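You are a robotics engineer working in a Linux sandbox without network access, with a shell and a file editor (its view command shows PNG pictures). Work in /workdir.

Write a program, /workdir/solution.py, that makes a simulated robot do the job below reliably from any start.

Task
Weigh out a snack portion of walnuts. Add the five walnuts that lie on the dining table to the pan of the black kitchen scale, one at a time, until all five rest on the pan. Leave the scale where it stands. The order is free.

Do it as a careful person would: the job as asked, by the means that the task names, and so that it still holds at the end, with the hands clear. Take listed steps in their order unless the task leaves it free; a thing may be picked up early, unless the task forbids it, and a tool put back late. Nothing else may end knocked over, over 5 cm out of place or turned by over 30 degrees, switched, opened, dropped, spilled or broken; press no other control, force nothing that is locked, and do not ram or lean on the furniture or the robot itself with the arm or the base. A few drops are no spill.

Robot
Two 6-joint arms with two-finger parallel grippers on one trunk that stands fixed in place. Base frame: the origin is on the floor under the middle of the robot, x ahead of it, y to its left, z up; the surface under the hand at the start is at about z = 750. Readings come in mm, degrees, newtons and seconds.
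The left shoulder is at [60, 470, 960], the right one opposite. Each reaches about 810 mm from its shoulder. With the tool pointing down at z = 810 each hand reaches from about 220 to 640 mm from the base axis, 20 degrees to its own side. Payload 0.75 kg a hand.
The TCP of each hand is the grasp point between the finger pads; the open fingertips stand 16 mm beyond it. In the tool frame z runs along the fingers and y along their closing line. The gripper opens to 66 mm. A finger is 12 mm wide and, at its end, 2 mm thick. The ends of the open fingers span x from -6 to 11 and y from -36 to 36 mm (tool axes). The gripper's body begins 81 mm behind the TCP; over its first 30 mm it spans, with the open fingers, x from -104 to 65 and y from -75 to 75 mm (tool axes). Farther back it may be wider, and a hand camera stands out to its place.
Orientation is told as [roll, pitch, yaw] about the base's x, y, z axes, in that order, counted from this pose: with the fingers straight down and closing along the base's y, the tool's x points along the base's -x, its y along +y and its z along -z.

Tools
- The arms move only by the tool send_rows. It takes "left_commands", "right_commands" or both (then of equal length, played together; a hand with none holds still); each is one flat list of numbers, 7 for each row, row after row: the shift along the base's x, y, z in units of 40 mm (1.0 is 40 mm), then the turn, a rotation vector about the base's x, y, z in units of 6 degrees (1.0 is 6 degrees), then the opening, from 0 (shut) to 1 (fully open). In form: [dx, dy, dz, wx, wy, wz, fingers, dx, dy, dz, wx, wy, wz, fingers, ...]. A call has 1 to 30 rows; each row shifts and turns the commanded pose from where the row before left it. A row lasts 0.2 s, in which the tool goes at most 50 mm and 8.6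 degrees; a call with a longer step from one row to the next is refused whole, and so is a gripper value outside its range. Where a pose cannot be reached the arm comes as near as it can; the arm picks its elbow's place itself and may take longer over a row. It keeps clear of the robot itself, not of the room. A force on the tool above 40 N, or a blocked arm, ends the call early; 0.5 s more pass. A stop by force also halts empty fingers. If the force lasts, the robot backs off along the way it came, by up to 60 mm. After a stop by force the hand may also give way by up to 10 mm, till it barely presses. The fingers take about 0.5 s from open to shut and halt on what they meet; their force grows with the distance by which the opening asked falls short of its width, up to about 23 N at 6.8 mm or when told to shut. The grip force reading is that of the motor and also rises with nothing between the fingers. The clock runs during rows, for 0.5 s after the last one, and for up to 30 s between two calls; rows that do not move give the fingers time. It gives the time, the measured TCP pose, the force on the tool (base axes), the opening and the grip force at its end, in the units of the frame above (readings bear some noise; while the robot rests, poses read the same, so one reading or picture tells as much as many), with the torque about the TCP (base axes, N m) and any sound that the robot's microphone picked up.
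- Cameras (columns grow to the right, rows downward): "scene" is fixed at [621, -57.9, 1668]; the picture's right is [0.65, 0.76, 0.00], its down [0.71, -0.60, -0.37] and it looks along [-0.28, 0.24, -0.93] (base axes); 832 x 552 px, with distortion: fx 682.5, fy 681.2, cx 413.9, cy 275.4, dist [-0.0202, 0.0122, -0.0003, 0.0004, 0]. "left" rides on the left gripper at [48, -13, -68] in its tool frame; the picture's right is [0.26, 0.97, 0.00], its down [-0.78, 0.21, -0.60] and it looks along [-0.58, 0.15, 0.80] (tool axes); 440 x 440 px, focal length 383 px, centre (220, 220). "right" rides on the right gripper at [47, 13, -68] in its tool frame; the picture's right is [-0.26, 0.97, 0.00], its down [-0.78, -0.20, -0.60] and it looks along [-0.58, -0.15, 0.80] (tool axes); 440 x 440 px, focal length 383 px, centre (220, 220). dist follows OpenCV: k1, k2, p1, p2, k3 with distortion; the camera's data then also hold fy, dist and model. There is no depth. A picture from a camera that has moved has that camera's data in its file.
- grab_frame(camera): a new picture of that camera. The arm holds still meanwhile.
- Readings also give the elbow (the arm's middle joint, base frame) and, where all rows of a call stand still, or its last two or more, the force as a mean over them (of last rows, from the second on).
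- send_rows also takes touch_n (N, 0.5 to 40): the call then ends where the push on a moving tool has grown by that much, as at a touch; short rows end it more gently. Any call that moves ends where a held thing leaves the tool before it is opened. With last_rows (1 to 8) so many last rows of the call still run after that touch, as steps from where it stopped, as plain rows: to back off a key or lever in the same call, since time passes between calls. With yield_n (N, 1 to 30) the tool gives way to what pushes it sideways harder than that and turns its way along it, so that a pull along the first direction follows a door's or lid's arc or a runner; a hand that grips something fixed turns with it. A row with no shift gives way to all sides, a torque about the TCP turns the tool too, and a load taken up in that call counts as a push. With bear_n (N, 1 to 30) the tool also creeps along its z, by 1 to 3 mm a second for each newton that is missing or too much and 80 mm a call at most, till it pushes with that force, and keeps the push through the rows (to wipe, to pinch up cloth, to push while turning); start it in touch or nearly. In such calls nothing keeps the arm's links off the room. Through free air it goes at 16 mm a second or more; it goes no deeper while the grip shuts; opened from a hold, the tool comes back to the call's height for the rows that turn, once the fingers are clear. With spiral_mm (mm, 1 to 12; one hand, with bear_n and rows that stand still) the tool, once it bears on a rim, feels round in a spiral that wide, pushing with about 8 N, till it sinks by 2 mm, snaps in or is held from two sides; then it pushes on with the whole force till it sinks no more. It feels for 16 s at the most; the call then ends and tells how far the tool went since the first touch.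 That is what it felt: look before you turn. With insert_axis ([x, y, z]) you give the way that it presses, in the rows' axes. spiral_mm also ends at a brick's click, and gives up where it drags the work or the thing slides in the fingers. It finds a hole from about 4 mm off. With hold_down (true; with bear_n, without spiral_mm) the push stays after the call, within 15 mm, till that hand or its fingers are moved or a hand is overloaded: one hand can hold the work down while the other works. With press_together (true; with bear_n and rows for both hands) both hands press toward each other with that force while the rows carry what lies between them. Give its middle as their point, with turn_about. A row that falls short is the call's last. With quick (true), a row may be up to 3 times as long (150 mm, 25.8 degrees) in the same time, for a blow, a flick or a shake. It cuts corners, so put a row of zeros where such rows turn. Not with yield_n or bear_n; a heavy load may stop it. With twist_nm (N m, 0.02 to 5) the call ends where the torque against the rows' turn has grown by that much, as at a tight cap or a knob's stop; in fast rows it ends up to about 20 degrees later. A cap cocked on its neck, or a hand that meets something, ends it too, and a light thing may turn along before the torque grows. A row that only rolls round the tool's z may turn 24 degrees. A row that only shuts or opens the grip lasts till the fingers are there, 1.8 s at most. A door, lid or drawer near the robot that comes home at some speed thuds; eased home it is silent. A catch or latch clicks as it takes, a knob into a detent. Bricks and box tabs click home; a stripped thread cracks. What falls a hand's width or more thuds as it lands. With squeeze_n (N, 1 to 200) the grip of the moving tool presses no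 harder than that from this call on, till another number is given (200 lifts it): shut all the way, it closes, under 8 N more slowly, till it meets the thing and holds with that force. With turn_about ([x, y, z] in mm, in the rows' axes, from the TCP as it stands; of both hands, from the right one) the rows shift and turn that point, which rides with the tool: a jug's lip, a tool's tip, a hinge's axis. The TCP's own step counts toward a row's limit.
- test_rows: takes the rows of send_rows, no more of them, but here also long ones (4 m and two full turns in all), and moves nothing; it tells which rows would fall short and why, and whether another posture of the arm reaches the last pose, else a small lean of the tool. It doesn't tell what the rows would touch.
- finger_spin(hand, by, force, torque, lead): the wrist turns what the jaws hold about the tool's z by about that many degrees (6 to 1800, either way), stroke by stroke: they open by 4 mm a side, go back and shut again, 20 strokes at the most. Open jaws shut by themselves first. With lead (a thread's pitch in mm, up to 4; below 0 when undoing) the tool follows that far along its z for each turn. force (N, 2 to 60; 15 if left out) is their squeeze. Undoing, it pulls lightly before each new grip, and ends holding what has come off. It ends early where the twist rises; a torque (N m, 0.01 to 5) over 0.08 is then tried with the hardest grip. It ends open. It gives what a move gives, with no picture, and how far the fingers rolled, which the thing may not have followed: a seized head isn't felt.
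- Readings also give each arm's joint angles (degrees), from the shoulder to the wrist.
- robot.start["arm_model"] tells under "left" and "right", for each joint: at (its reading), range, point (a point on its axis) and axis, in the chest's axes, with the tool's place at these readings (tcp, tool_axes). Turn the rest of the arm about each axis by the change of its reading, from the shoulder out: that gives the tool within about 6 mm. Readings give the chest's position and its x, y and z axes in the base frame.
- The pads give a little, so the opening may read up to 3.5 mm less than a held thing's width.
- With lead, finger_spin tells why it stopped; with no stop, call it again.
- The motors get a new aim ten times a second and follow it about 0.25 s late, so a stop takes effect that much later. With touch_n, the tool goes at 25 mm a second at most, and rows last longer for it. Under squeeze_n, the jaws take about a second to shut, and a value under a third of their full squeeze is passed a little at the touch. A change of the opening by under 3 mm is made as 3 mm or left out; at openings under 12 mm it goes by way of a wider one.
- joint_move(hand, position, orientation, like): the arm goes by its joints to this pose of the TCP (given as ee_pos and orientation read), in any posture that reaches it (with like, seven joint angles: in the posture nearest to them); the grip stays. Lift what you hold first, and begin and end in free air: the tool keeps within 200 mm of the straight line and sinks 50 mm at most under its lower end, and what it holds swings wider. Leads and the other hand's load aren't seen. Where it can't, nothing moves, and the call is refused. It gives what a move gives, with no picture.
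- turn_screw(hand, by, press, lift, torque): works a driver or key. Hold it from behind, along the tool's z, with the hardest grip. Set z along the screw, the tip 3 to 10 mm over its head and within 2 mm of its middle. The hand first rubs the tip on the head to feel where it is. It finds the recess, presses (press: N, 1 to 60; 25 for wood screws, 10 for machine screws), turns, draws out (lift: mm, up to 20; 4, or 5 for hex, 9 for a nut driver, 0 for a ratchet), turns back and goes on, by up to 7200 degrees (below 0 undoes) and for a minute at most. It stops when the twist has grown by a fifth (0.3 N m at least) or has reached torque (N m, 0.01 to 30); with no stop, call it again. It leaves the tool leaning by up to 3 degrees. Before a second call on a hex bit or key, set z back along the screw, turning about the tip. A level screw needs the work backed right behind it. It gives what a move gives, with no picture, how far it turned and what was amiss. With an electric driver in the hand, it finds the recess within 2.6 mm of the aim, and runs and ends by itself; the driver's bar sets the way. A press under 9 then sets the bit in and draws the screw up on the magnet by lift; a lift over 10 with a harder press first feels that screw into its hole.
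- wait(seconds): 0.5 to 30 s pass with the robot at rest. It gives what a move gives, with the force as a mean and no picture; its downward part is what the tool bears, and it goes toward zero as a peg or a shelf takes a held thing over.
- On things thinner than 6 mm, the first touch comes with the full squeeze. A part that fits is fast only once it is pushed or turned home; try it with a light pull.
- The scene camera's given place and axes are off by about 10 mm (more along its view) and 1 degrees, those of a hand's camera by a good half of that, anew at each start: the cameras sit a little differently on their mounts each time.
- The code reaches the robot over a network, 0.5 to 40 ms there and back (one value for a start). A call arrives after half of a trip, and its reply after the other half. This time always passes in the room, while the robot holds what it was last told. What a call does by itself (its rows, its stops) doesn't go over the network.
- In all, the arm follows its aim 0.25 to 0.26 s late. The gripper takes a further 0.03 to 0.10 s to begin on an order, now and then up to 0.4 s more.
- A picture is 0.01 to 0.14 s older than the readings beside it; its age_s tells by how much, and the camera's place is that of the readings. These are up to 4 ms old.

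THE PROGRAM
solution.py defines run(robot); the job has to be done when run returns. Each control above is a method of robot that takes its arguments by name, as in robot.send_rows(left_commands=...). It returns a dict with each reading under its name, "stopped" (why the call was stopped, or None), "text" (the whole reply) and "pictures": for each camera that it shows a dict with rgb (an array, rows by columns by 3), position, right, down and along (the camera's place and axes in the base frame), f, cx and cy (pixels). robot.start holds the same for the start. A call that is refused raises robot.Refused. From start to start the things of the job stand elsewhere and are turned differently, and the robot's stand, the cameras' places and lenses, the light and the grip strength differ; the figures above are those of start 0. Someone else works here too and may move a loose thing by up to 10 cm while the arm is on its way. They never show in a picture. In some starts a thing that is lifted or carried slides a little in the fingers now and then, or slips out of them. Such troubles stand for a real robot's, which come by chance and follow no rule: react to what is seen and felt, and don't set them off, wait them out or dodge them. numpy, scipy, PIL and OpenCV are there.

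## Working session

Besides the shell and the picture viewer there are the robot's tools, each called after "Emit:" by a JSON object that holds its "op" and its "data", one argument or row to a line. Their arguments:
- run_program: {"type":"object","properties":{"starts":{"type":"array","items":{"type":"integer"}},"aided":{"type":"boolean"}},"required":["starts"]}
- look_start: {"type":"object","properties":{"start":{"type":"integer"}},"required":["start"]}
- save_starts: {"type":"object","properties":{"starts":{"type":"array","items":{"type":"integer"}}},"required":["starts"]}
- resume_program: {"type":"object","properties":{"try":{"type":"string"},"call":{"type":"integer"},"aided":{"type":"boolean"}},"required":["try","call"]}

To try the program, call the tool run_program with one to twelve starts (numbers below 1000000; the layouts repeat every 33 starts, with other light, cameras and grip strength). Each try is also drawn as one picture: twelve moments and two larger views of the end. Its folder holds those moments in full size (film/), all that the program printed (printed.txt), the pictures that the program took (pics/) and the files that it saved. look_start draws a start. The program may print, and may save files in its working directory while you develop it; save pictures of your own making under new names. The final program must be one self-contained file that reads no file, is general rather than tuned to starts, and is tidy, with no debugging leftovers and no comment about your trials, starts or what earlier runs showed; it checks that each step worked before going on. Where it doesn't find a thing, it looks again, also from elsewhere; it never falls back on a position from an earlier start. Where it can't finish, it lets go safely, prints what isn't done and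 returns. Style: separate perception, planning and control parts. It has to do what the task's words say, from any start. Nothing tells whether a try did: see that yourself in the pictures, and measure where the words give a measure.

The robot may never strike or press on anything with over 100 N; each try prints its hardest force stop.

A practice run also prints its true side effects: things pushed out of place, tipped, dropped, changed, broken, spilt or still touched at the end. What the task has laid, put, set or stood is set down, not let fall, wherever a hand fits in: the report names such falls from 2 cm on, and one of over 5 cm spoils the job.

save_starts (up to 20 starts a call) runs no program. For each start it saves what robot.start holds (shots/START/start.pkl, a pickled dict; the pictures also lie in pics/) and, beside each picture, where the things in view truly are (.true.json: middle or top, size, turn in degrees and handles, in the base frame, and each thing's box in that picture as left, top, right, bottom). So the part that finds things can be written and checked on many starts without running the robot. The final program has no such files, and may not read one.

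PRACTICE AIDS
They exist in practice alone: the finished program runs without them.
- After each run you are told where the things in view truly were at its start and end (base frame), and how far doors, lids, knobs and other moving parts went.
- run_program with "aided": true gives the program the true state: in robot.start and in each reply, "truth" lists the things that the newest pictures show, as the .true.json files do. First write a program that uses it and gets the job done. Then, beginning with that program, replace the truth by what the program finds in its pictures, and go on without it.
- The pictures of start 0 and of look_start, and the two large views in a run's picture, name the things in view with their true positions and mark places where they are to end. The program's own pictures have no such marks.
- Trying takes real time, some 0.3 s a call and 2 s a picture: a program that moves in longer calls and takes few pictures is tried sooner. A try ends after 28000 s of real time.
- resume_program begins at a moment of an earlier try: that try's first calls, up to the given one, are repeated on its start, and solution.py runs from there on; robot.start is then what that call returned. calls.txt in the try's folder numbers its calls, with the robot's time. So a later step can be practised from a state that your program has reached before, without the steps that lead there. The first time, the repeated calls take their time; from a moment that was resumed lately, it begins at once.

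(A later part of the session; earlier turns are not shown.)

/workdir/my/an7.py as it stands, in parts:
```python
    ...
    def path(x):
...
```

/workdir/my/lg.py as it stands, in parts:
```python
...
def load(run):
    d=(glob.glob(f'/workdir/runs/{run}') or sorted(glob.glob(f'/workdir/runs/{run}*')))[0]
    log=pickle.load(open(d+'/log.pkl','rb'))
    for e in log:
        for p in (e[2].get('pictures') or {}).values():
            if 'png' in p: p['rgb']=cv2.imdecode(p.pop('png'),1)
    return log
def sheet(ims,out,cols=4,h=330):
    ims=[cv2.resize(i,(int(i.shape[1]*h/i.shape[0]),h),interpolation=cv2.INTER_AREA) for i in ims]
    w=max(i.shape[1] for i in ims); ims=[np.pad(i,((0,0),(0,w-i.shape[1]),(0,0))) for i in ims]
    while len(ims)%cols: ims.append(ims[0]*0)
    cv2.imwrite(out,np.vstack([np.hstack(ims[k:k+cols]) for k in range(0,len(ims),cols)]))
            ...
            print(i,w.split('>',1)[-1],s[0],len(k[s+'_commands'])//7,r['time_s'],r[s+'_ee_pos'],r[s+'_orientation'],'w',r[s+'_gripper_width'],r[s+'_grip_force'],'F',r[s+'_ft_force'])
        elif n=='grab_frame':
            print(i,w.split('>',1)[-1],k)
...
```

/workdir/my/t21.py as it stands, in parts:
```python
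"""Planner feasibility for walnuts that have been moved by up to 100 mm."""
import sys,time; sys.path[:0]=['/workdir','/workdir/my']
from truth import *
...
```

```bash
cd /workdir && python3 my/lg.py 015_start267 137 156 | cut -c1-200; python3 my/lg.py 009_start118 42 56 | cut -c1-200; python3 - <<'E'
import sys; sys.path[:0]=['/workdir/my']
from lg import *
a=load('015_start267'); b=load('009_start118')
ims=[l[i][2]['pictures'][l[i][1]['camera']]['rgb'][:,:,::-1] for l,r in ((a,range(118,150)),(b,range(40,53))) for i in r if l[i][0]=='grab_frame' and l[i][1]['camera']!='scene' and (('free' in l[i][3]) or (l[i+1][3].find('ease')>0))]
sheet(ims,'/workdir/my/a.png',5,300)
E
```

```text
137 transfer:1279>approach:1231>move:998 l 5 233.5 [586.2, 240.8, 774.3] [1.4, -8.5, -24.2] w 46.0 0.1 F [-18.9, 9.7, 4.1]
138 transfer:1279>approach:1232>follow:1161 {'camera': 'left'}
139 transfer:1279>approach:1233>logged_ease:1387>ease_onto:1018 l 5 235.2 [588.1, 239.4, 767.0] [1.4, -8.6, -24.3] w 46.0 0.1 F [-21.8, 9.6, 4.4]
140 transfer:1286>set_opening:1025 l 3 236.5 [588.8, 237.7, 767.1] [1.3, -8.9, -24.2] w 29.0 0.0 F [-2.0, 0.3, 2.8]
141 transfer:1287>set_opening:1025 l 6 238.4 [588.9, 237.7, 767.1] [1.3, -8.9, -24.2] w 24.4 27.6 F [-7.1, 3.1, 2.6]
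142 transfer:1290>move:998 l 5 240.0 [588.2, 242.8, 804.0] [1.5, -8.3, -24.2] w 24.4 27.8 F [-4.8, 1.6, -8.0]
143 transfer:1294>check_scale:1179 {'camera': 'scene'}
144 transfer:1290>move:998 l 12 243.0 [558.2, 134.8, 801.2] [1.1, -13.7, -34.3] w 23.7 26.1 F [-14.9, 11.4, 3.8]
145 transfer:1290>move:998 l 5 244.5 [560.8, 139.2, 823.7] [1.6, -14.1, -34.5] w 23.7 25.5 F [0.9, -1.1, -8.6]
146 transfer:1290>move:998 l 11 247.8 [518.2, 49.1, 816.2] [0.9, -18.5, -42.8] w 21.8 27.5 F [-7.9, 8.7, 3.2]
147 transfer:1294>check_scale:1179 {'camera': 'scene'}
148 transfer:1295>free_spot:1254 {'camera': 'left'}
149 transfer:1296>set_down:1245>move:998 l 6 250.0 [518.7, 54.1, 789.0] [1.2, -18.4, -42.9] w 21.8 28.1 F [5.1, -5.6, 4.2]
150 transfer:1296>set_down:1247>logged_ease:1387>ease_onto:1018 l 5 251.5 [519.1, 53.3, 784.3] [1.1, -18.5, -42.8] w 21.8 27.5 F [0.1, -0.6, 4.7]
151 transfer:1296>set_down:1247>logged_ease:1387>ease_onto:1018 l 5 253.1 [519.3, 52.8, 784.1] [0.6, -18.7, -42.6] w 21.8 27.9 F [-13.9, 14.5, 7.5]
152 transfer:1296>set_down:1247>logged_ease:1387>ease_onto:1018 l 5 254.6 [519.7, 51.3, 784.1] [0.2, -18.9, -42.3] w 21.8 27.6 F [-7.7, 8.1, 6.9]
153 transfer:1296>set_down:1248>set_opening:1025 l 5 257.2 [518.9, 50.9, 784.5] [0.3, -18.9, -42.6] w 35.5 0.1 F [-9.1, 7.8, 0.2]
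154 transfer:1296>set_down:1249>move:998 l 7 259.1 [519.3, 50.2, 814.0] [0.2, -19.0, -42.2] w 35.5 0.1 F [-0.8, -0.2, -7.9]
155 transfer:1301>move:998 l 7 261.1 [492.9, 74.4, 849.1] [1.2, -18.8, -42.8] w 65.9 0.0 F [18.5, -16.7, -4.5]
156 transfer:1302 {'camera': 'left'}
42 transfer:1244>approach:1198>logged_ease:1352>ease_onto:983 l 5 76.9 [406.8, -88.6, 769.3] [0.6, -26.7, -56.4] w 46.0 0.0 F [-0.4, 0.7, 3.4]
43 transfer:1244>approach:1198>logged_ease:1352>ease_onto:983 l 5 78.4 [404.5, -87.3, 767.5] [0.0, -25.9, -56.0] w 46.0 0.1 F [-5.0, 7.6, 4.1]
44 transfer:1251>set_opening:990 l 3 79.9 [404.4, -87.2, 767.1] [0.0, -25.9, -56.0] w 28.9 0.1 F [-3.5, 4.7, 3.3]
45 transfer:1252>set_opening:990 l 6 81.7 [404.3, -87.3, 767.0] [0.0, -25.9, -56.0] w 24.3 32.5 F [-2.0, 4.4, 4.2]
46 transfer:1255>move:963 l 5 83.2 [405.4, -86.6, 807.3] [0.2, -26.0, -56.1] w 24.3 33.2 F [-1.4, 1.0, -8.3]
47 transfer:1259>check_scale:1144 {'camera': 'scene'}
48 transfer:1255>move:963 l 15 86.8 [482.2, 22.3, 800.1] [0.4, -19.8, -44.7] w 23.6 30.6 F [11.3, -13.5, -6.9]
49 transfer:1255>move:963 l 5 88.3 [481.3, 16.6, 814.9] [-0.2, -20.7, -44.4] w 23.6 30.5 F [3.6, -2.1, -7.4]
50 transfer:1255>move:963 l 15 91.9 [531.2, 138.8, 809.5] [0.1, -14.2, -33.0] w 23.6 30.8 F [7.0, -6.5, -6.8]
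51 transfer:1259>check_scale:1144 {'camera': 'scene'}
52 transfer:1260>free_spot:1219 {'camera': 'left'}
53 transfer:1261>set_down:1210>move:963 l 5 93.8 [533.1, 139.3, 789.8] [0.2, -14.4, -32.7] w 23.6 30.8 F [-1.2, 0.1, 3.9]
54 transfer:1261>set_down:1212>logged_ease:1352>ease_onto:983 l 5 95.3 [533.8, 139.6, 784.8] [-0.2, -14.5, -32.1] w 23.6 30.7 F [1.1, -1.1, 5.6]
55 transfer:1261>set_down:1213>set_opening:990 l 5 98.0 [533.7, 139.3, 784.6] [-0.4, -14.6, -31.8] w 35.7 0.1 F [5.0, -2.9, -0.2]
56 transfer:1261>set_down:1214>move:963 l 7 99.9 [536.9, 137.4, 819.1] [-0.2, -14.8, -31.9] w 35.7 0.0 F [-0.5, 1.0, -7.7]
```

View /workdir/my/a.png

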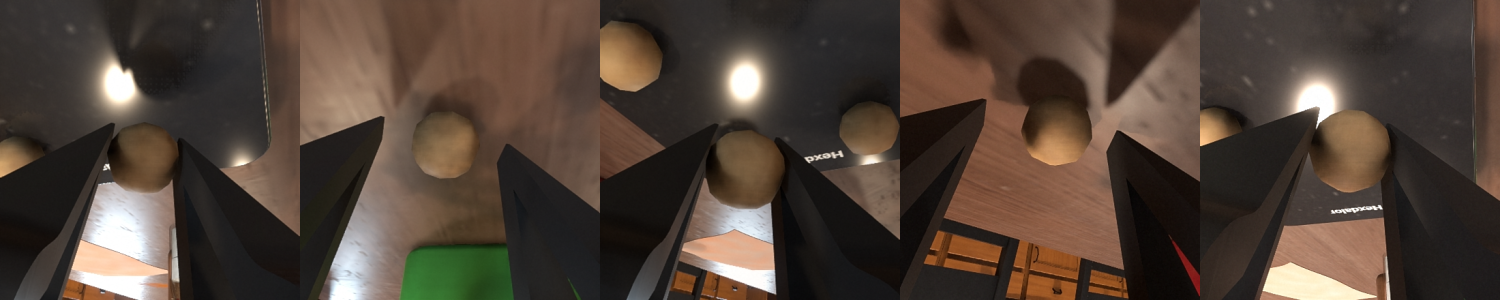

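```bash
cd /workdir && wc -l core.py && sed -n 1,420p core.py
```

```text
1338 core.py
"""Puts the five walnuts on the pan of the kitchen scale, one at a time.

Perception   finds walnuts, the scale, other things and the fingertips in pictures.
Estimation   fits the cameras' and arms' errors and the walnuts' places to all sightings.
Planning     chooses the arm, the hand's attitude, the place on the pan and the way there.
Control      moves the soft, sticky arms to a pose and works the fingers.
Task         runs survey, pick and place, and checks every step.

Lengths are in mm and angles in radians. A pose is (position, rotation matrix) in the base frame.
"""
import copy
import itertools
from contextlib import suppress
from dataclasses import dataclass, replace

import cv2
import numpy as np
from scipy import ndimage
from scipy.optimize import least_squares, lsq_linear, minimize
from scipy.spatial.transform import Rotation

SIDES = ("left", "right")
UP = np.array([0.0, 0.0, 1.0])
TOOL_DOWN = np.diag([-1.0, 1.0, -1.0])

WALNUTS = 5
WALNUT_RADIUS = 13.0
WALNUT_HALF_HEIGHT = 11.0
OUTLINE_RADIUS = 12.7

TABLE_Z = 750.0
PAN_Z = TABLE_Z + 18.0
DECK_X, DECK_Z = 180.0, 835.0  # front edge and top of the robot's own deck

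# In the scale's own axes: from its middle, away from the display and across.
SCALE_HALF = np.array([110.0, 85.0])
PAN_MIDDLE, PAN_HALF = np.array([18.0, 0.0]), np.array([70.0, 73.0])
DISPLAY_MIDDLE, DISPLAY_HALF = np.array([-87.0, 0.0]), np.array([13.0, 30.0])
LOGO_MIDDLE, LOGO_HALF = np.array([90.0, 0.0]), np.array([5.0, 21.0])
TARE_BUTTON = np.array([-86.0, -55.0])

# In the tool's axes.
FULL_OPENING = 66.0
TIP_X, TIP_Z, TIP_HALF_WIDTH = 2.8, 16.0, 5.0


def unit(v):
    return v / np.linalg.norm(v, axis=-1, keepdims=True)


def turned(rotvec):
    return Rotation.from_rotvec(rotvec).as_matrix()


def turn_between(start, end):
    return Rotation.from_matrix(end @ start.T).as_rotvec()


def box_distance(points, half):
    """Signed distance from a box that is centred on the origin."""
    beyond = np.abs(points) - half
    return np.linalg.norm(np.maximum(beyond, 0), axis=-1) + np.minimum(beyond.max(axis=-1), 0)


def with_height(xy, z):
    xy = np.asarray(xy, float)
    return np.concatenate([xy, np.full_like(xy[..., :1], z)], axis=-1)


def grid(xs, ys):
    return np.stack(np.meshgrid(xs, ys, indexing="ij"), axis=-1)


# ---------------------------------------------------------------- perception

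SPOKES = 48


def sample(image, px):
    """Bilinear samples of an image at a two-dimensional array of pixel positions."""
    px = np.clip(px, -1e4, 1e4).astype(np.float32)
    return cv2.remap(image, px[..., 0], px[..., 1], cv2.INTER_LINEAR, borderMode=cv2.BORDER_REPLICATE)


class View:
    """One picture: its camera model, and colour ratios that shadows hardly change."""

    def __init__(self, picture):
        rgb = np.asarray(picture["rgb"], np.float32)
        self.size = np.array(rgb.shape[1::-1])
        self.position = np.array(picture["position"], float)
        self.axes = np.column_stack([picture["right"], picture["down"], picture["along"]]).astype(float)
        self.focal = np.array([picture["f"], picture.get("fy", picture["f"])], float)
        self.centre = np.array([picture["cx"], picture["cy"]], float) - 0.5
        self.dist = np.array(picture.get("dist", np.zeros(5)), float)
        log = np.log(cv2.GaussianBlur(rgb, (0, 0), 0.8) + 4.0)
        self.light = log.mean(axis=2)
        self.overexposed = np.percentile(self.light, 70) > np.log(190)
        self.slope = np.stack(np.gradient(cv2.GaussianBlur(self.light, (0, 0), 0.8))[::-1], axis=-1)
        self.red = log[..., 0] - log[..., 1]
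        self.warm = log[..., 1] - log[..., 2]
        self.brown = self.red + self.warm
        self.yellow = self.warm - 0.8 * self.red

    def placed(self, position, axes):
        """The same picture with its camera in another place."""
        view = copy.copy(self)
        view.position, view.axes = position, axes
        return view

    def _distortion(self, xy):
        k1, k2, p1, p2, k3 = self.dist
        x, y = xy[..., 0], xy[..., 1]
        r2 = np.minimum(x * x + y * y, 1.5)
        radial = r2 * (k1 + r2 * (k2 + r2 * k3))
        return np.stack([x * radial + 2 * p1 * x * y + p2 * (r2 + 2 * x * x),
                         y * radial + 2 * p2 * x * y + p1 * (r2 + 2 * y * y)], axis=-1)

    def project(self, points):
        local = (points - self.position) @ self.axes
        xy = local[..., :2] / np.maximum(local[..., 2:], 1e-3)
        return (xy + self._distortion(xy)) * self.focal + self.centre

    def rays(self, px):
        xy = seen = (px - self.centre) / self.focal
        for _ in range(4):
            xy = seen - self._distortion(xy)
        return unit(with_height(xy, 1.0) @ self.axes.T)

    def on_level(self, px, z):
        rays = self.rays(px)
        return self.position + rays * (z - self.position[2]) / np.minimum(rays[..., 2:], -1e-3)

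    def shows(self, px, margin=0):
        return np.all((px >= margin) & (px <= self.size - 1 - margin), axis=-1)


@dataclass
class Sighting:
    """A walnut's outline in one picture."""
    pixel: np.ndarray
    radius: float
    local: np.ndarray  # its middle in the camera's axes, with the distance judged from its size
    support: float  # the share of the outline that was seen


def blobs(image, smallest, largest, least):
    """Middles and radii of the patches that stand out most from what is around them."""
    found = []
    for radius in np.geomspace(smallest, largest, 2 + int(4 * np.log(largest / smallest))):
        step = max(1, int(radius / 5))
        small = cv2.resize(image.astype(np.float32), None, fx=1 / step, fy=1 / step, interpolation=cv2.INTER_AREA)
        r = radius / step
        response = cv2.GaussianBlur(small, (0, 0), 0.5 * r) - cv2.GaussianBlur(small, (0, 0), r)
        peak = cv2.dilate(response, np.ones((2 * int(r) + 1,) * 2, np.uint8))
        for row, col in np.argwhere((response >= peak) & (response > least)):
            found.append((response[row, col], (np.array([col, row]) + 0.5) * step - 0.5, radius))
    kept = []
    for _, pixel, radius in sorted(found, key=lambda blob: -blob[0])[:400]:
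        if all(np.hypot(*(pixel - p)) > 0.5 * r or not 0.7 < radius / r < 1.4 for p, r in kept):
            kept.append((pixel, radius))
    return kept[:100]


def could_be_walnut(view, red, warm, light):
    """Whether a colour is some shade of tan, or bleached out in an overexposed picture."""
    bleached = view.overexposed & (light > np.log(235))
    return (red > -0.06) & (red < 0.5) & (warm < 0.7) & ((warm > 0.14) | bleached) & (light > np.log(20))


def walnut_candidates(view, smallest, largest):
    """Tan patches that are yellower or brighter than what is around them."""
    tan = could_be_walnut(view, view.red, view.warm, view.light)
    if not tan.any():
        return []
    yellow, light = (channel - np.median(channel[tan]) for channel in (view.yellow, view.light))
    yellower = np.where(tan, np.clip(yellow, -0.1, 0.3), np.clip(yellow, -0.1, 0))
    brighter = np.where(tan, np.clip(light, -0.5, 0.7), np.clip(light, -0.5, 0))
    return blobs(yellower, smallest, largest, 0.03) + blobs(brighter, smallest, largest, 0.03)


def steps_along(profiles, span):
    """At each place of each profile: the mean of the next `span` samples less that of the last."""
    total = np.cumsum(profiles, axis=1)
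    return np.pad(total[:, 2 * span:] - 2 * total[:, span:-span] + total[:, :-2 * span], ((0, 0), (span, span))) / span


def trace_outline(view, pixel, radius):
    """On spokes from a tan blob's middle: where its colour ends, and where a brightness edge crosses squarely.

    Returns those points and the numbers of their spokes; none for a blob of another colour.
    """
    angle = np.linspace(0, 2 * np.pi, SPOKES, endpoint=False)
    way = np.stack([np.cos(angle), np.sin(angle)], axis=-1)
    step, core = 0.025 * radius, 22
    px = pixel + way[:, None] * (step * np.arange(72))[:, None]
    channels = [sample(channel, px) for channel in (view.yellow, view.red, view.warm, view.light)]
    own_yellow, own_red, own_warm, own_light = (np.median(channel[:, :core]) for channel in channels)
    if not could_be_walnut(view, own_red, own_warm, own_light):
        return np.empty((0, 2)), np.empty(0, int)
    yellow, red, _, light = channels
    change = np.maximum(np.abs(yellow - own_yellow), np.abs(red - own_red) - 0.1)
    change = steps_along(cv2.GaussianBlur(np.minimum(change, 0.25), (0, 0), sigmaX=1.5, sigmaY=0.3), 8)
    change[:, :core] = 0
    jump = np.abs(steps_along(light, int(np.clip(2.5 / step, 2, 8))))
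    edge = pixel + way * ((np.stack([change, jump]).argmax(axis=2) + 0.5) * step)[..., None]
    square = np.abs(np.sum(unit(sample(view.slope, edge[1:])[0] + 1e-9) * way, axis=1)) > 0.92
    clear = np.stack([change.max(axis=1) > 0.045, (jump.max(axis=1) > 0.08) & square]) & view.shows(edge, 2)
    return edge[clear], np.nonzero(clear)[1]


def fit_cone(rays, slack):
    """Axis, half angle and members of the cone on which most of the rays lie."""
    order = np.random.default_rng(0).permuted(np.tile(np.arange(len(rays)), (100, 1)), axis=1)
    a, b, c = rays[order[:, :3].T]
    axes = unit(np.cross(b - a, c - a) + 1e-15)
    angles = np.arccos(np.minimum(np.abs(rays @ axes.T), 1))
    miss = np.abs(angles - angles[order[:, 0], np.arange(len(order))])
    members = miss[:, np.minimum(miss, slack).sum(axis=0).argmin()] < slack
    for _ in range(2):
        cone = np.linalg.lstsq(rays[members], np.ones(members.sum()), rcond=None)[0]
        half = np.arccos(min(1 / np.linalg.norm(cone), 1 - 1e-9))
        members = np.abs(np.arccos(np.clip(rays @ unit(cone), -1, 1)) - half) < slack
        if members.sum() < 3:
            break
    return unit(cone), half, members


def fit_walnut(view, pixel, radius):
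    """Fits the outline of a ball to a blob; None if it has no such outline."""
    for _ in range(3):
        edge, spokes = trace_outline(view, pixel, radius)
        if len(set(spokes)) < 0.4 * SPOKES:
            return None
        axis, half, members = fit_cone(view.rays(edge), (0.06 * radius + 0.5) / view.focal[0])
        support = len(set(spokes[members])) / SPOKES
        if support < 1 / 3:
            return None
        offset = axis * OUTLINE_RADIUS / np.sin(half)
        pixel, before = view.project(view.position + offset), radius
        radius = np.linalg.norm(edge[members] - pixel, axis=1).mean()
        if not 0.55 < radius / before < 1.6:
            return None
    return Sighting(pixel, radius, offset @ view.axes, support)


def find_walnuts(view, nearest, farthest):
    """The walnut outlines between two distances from the camera, the most complete first."""
    size = view.focal[0] * OUTLINE_RADIUS
    fits = (fit_walnut(view, *blob) for blob in walnut_candidates(view, size / farthest, size / nearest))
    fits = [f for f in fits if f and f.support > 0.65 and nearest < np.linalg.norm(f.local) < farthest]
    kept = []
    for fit in sorted(fits, key=lambda f: -f.support):
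        if all(np.hypot(*(fit.pixel - k.pixel)) > 0.8 * max(k.radius, fit.radius) for k in kept):
            kept.append(fit)
    return kept


@dataclass
class Scale:
    middle: np.ndarray
    heading: float

    @property
    def axes(self):
        return turned(self.heading * UP)[:2, :2]

    def to_base(self, local):
        return self.middle + local @ self.axes.T

    def to_local(self, points):
        return (points[..., :2] - self.middle) @ self.axes

    def covers(self, point):
        return box_distance(self.to_local(point), SCALE_HALF) < 0

    def has_on_pan(self, point):
        return box_distance(self.to_local(point) - PAN_MIDDLE, PAN_HALF) < -WALNUT_RADIUS

    def distance(self, points):
        local = np.concatenate([self.to_local(points), points[..., 2:] - TABLE_Z], axis=-1)
        return box_distance(local, np.append(SCALE_HALF, PAN_Z - TABLE_Z))


def scale_templates(local):
    """Weights that answer to the scale's grey body on wood, and to its bright display and logo."""
    def contrast(inside, outside):
        return (inside / inside.sum() - outside / outside.sum()).astype(np.float32)

    rim = box_distance(local, SCALE_HALF - 20) - 20
    window = box_distance(local - DISPLAY_MIDDLE, DISPLAY_HALF)
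    logo = box_distance(local - LOGO_MIDDLE, LOGO_HALF)
    return (contrast((rim > -14) & (rim < 0), (rim > 0) & (rim < 14)),
            contrast(window < 0, (window > 2) & (window < 14) & (rim < 0)) + contrast(logo < 0, (logo > 1) & (logo < 7)))


def find_scale(view):
    """The scale's place and heading, matched in a view from above; None if it does not show."""
    level, cell = (TABLE_Z + PAN_Z) / 2 + 3, 4.0
    cells = grid(np.arange(0, 950, cell), np.arange(-850, 850, cell))
    px = view.project(with_height(cells, level))
    wood = np.median(sample(view.brown, px)[view.shows(px) & (cells[..., 0] > 250)])
    grey = np.clip((wood + 0.1 - view.brown) / 0.5, 0, 1).astype(np.float32)
    grey_map, light_map = sample(grey, px), sample(view.light, px)
    window = grid(*[cell * np.arange(-38, 39)] * 2)
    best = (-np.inf, None)
    for heading in np.radians(np.arange(0, 360, 5)):
        body, marks = scale_templates(Scale(np.zeros(2), heading).to_local(window))
        score = cv2.filter2D(grey_map, -1, body) + 0.25 * np.clip(cv2.filter2D(light_map, -1, marks), -1, 1)
        index = np.unravel_index(score.argmax(), score.shape)
        best = max(best, (score[index], (*cells[index], heading)), key=lambda match: match[0])

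    local = grid(np.arange(-125.0, 126, 2), np.arange(-101.0, 102, 2))
    body, marks = scale_templates(local)

    def answer(channel, weights, x):
        points = with_height(Scale(x[:2], x[2]).to_base(local), level)
        return np.sum(weights * sample(channel, view.project(points)))

    start = np.array(best[1])
    x = minimize(lambda x: -answer(grey, body, x), start, method="Nelder-Mead",
                 options={"initial_simplex": start + np.vstack([np.zeros(3), np.diag([3, 3, 0.04])]),
                          "xatol": 0.2, "fatol": 1e-3}).x
    reverse, x = sorted([x, x + [0, 0, np.pi]], key=lambda x: answer(view.light, marks, x))
    lead = answer(view.light, marks, x) - max(answer(view.light, marks, reverse), 0)
    return Scale(x[:2], x[2]) if answer(grey, body, x) > 0.25 and lead > 0.3 else None


def scale_has_left(before, after, scale):
    """Whether reddish wood now shows where the scale stood. The grey arm in front of it makes no difference."""
    local = grid(np.arange(-136.0, 137, 4), np.arange(-112.0, 113, 4))
    rim = box_distance(local, SCALE_HALF)
    px = before.project(with_height(scale.to_base(local), PAN_Z))
    old, new = sample(before.red, px), sample(after.red, px)
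    wooden = 0.35 * np.median(old[rim < -6]) + 0.65 * np.median(old[rim > 10])
    return np.mean(((new > wooden) & (old < wooden))[rim < -6]) > 0.06


def find_clutter(view, scale, walnuts):
    """The pixels that show neither bare table nor the scale nor a walnut.

    Glare and shadows change the wood's colour gradually, whereas things have sharp borders.
    """
    sharp = np.zeros(view.brown.shape, bool)
    for channel in (view.brown, view.yellow):
        sharp |= ndimage.gaussian_gradient_magnitude(channel, 1.6) > 0.026
    regions, _ = ndimage.label(~sharp)
    around = grid(*[np.arange(-250.0, 251, 5)] * 2).reshape(-1, 2)
    around = around[np.abs(box_distance(around, SCALE_HALF) - 50) < 30]
    px = view.project(with_height(scale.to_base(around), TABLE_Z))
    cols, rows = np.round(px[view.shows(px)]).astype(int).T
    votes = np.bincount(regions[rows, cols])
    table = np.isin(regions, 1 + np.flatnonzero(votes[1:] > 0.1 * len(rows)))
    wood = np.median(view.yellow[rows, cols])
    table &= np.abs(cv2.GaussianBlur(view.yellow, (0, 0), 2) - wood) < 0.25

    free = cv2.dilate(table.astype(np.uint8), cv2.getStructuringElement(cv2.MORPH_ELLIPSE, (5, 5)))
    corners = scale.to_base(grid([-1, 1], [-1, 1]).reshape(-1, 2) * (SCALE_HALF + 7))
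    outline = view.project(np.vstack([with_height(corners, TABLE_Z), with_height(corners, PAN_Z)]))
    cv2.fillConvexPoly(free, cv2.convexHull(np.round(outline).astype(np.int32)), 1)
    for walnut in walnuts:
        cv2.circle(free, tuple(np.round(walnut.pixel).astype(int).tolist()), int(walnut.radius + 5), 1, -1)
    return cv2.morphologyEx(1 - free, cv2.MORPH_OPEN, cv2.getStructuringElement(cv2.MORPH_ELLIPSE, (13, 13)))


class FingerGauge:
    """Finds how far a hand's camera sits from its stated place, by the open fingers' outline."""

    # Per finger: outer edge, tip and inner edge, each from point to point, with the grip shut.
    EDGES = np.array([
        [[13.0, 12.9, -10], [7.1, 3.4, 16]], [[7.1, -0.2, 16], [-2.4, -0.2, 16]], [[-2.4, -0.2, 16], [-11.5, 2.2, -10]],
        [[8.0, -3.2, 16], [13.9, -13.0, -10]], [[-1.8, -0.8, 16], [8.0, -0.8, 16]], [[-11.0, -3.4, -10], [-1.8, -0.8, 16]]])

    def __init__(self):
        self.brightest = -np.inf
        self.offset = None
        self.share = 0.0
        ends = self.EDGES + np.repeat([0.5, -0.5], 3)[:, None, None] * np.array([0, FULL_OPENING, 0])
        along = ends[:, 1] - ends[:, 0]
        self.points = (ends[:, :1] + along[:, None] * np.linspace(0.12, 0.88, 10)[:, None]).reshape(-1, 3)
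        self.directions = np.repeat(unit(along), 10, axis=0)

    def add(self, view):
        """Takes a view, placed in the tool's axes, of the fully open fingers.

        The dark fingers stay put in every view, so each pixel's brightest value shows their outline best.
        """
        if self.share > 0.9:
            return
        self.brightest = np.maximum(self.brightest, view.light)
        for light in (view.light, self.brightest):
            offset, share = self._fit(view, light)
            if share > max(self.share, 0.7):
                self.offset, self.share = offset, share

    def _fit(self, view, light):
        """The camera's offset, and the share of the worse finger's outline that agrees with it."""
        mount = np.append(self._search(view, light), np.zeros(3))
        for _ in range(3):
            edge, normal, seen = self._trace(view, light, mount)

            def miss(x):
                return np.sum((view.project(self._placed(x)) - edge) * normal, axis=1)

            mount = least_squares(lambda x: np.append(miss(x) * seen, x[3:] / 0.7), mount, loss="cauchy").x
        fits = (seen & (np.abs(miss(mount)) < 0.8)).reshape(2, -1).sum(axis=1)
        shown = view.shows(edge, 5).reshape(2, -1).sum(axis=1)
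        return mount[:3], np.min(fits / np.maximum(shown, 20))

    def _placed(self, mount):
        """The outline's points for a camera that is shifted (mm) and turned (degrees) on its mount."""
        return self.points @ turned(np.radians(mount[3:])).T - mount[:3]

    def _outline(self, view, mount):
        px = view.project(self._placed(mount))
        along = unit(view.project(self._placed(mount) + self.directions) - px)
        return px, np.stack([-along[:, 1], along[:, 0]], axis=-1)

    def _search(self, view, light):
        across = np.arange(-24.0, 24.1)
```

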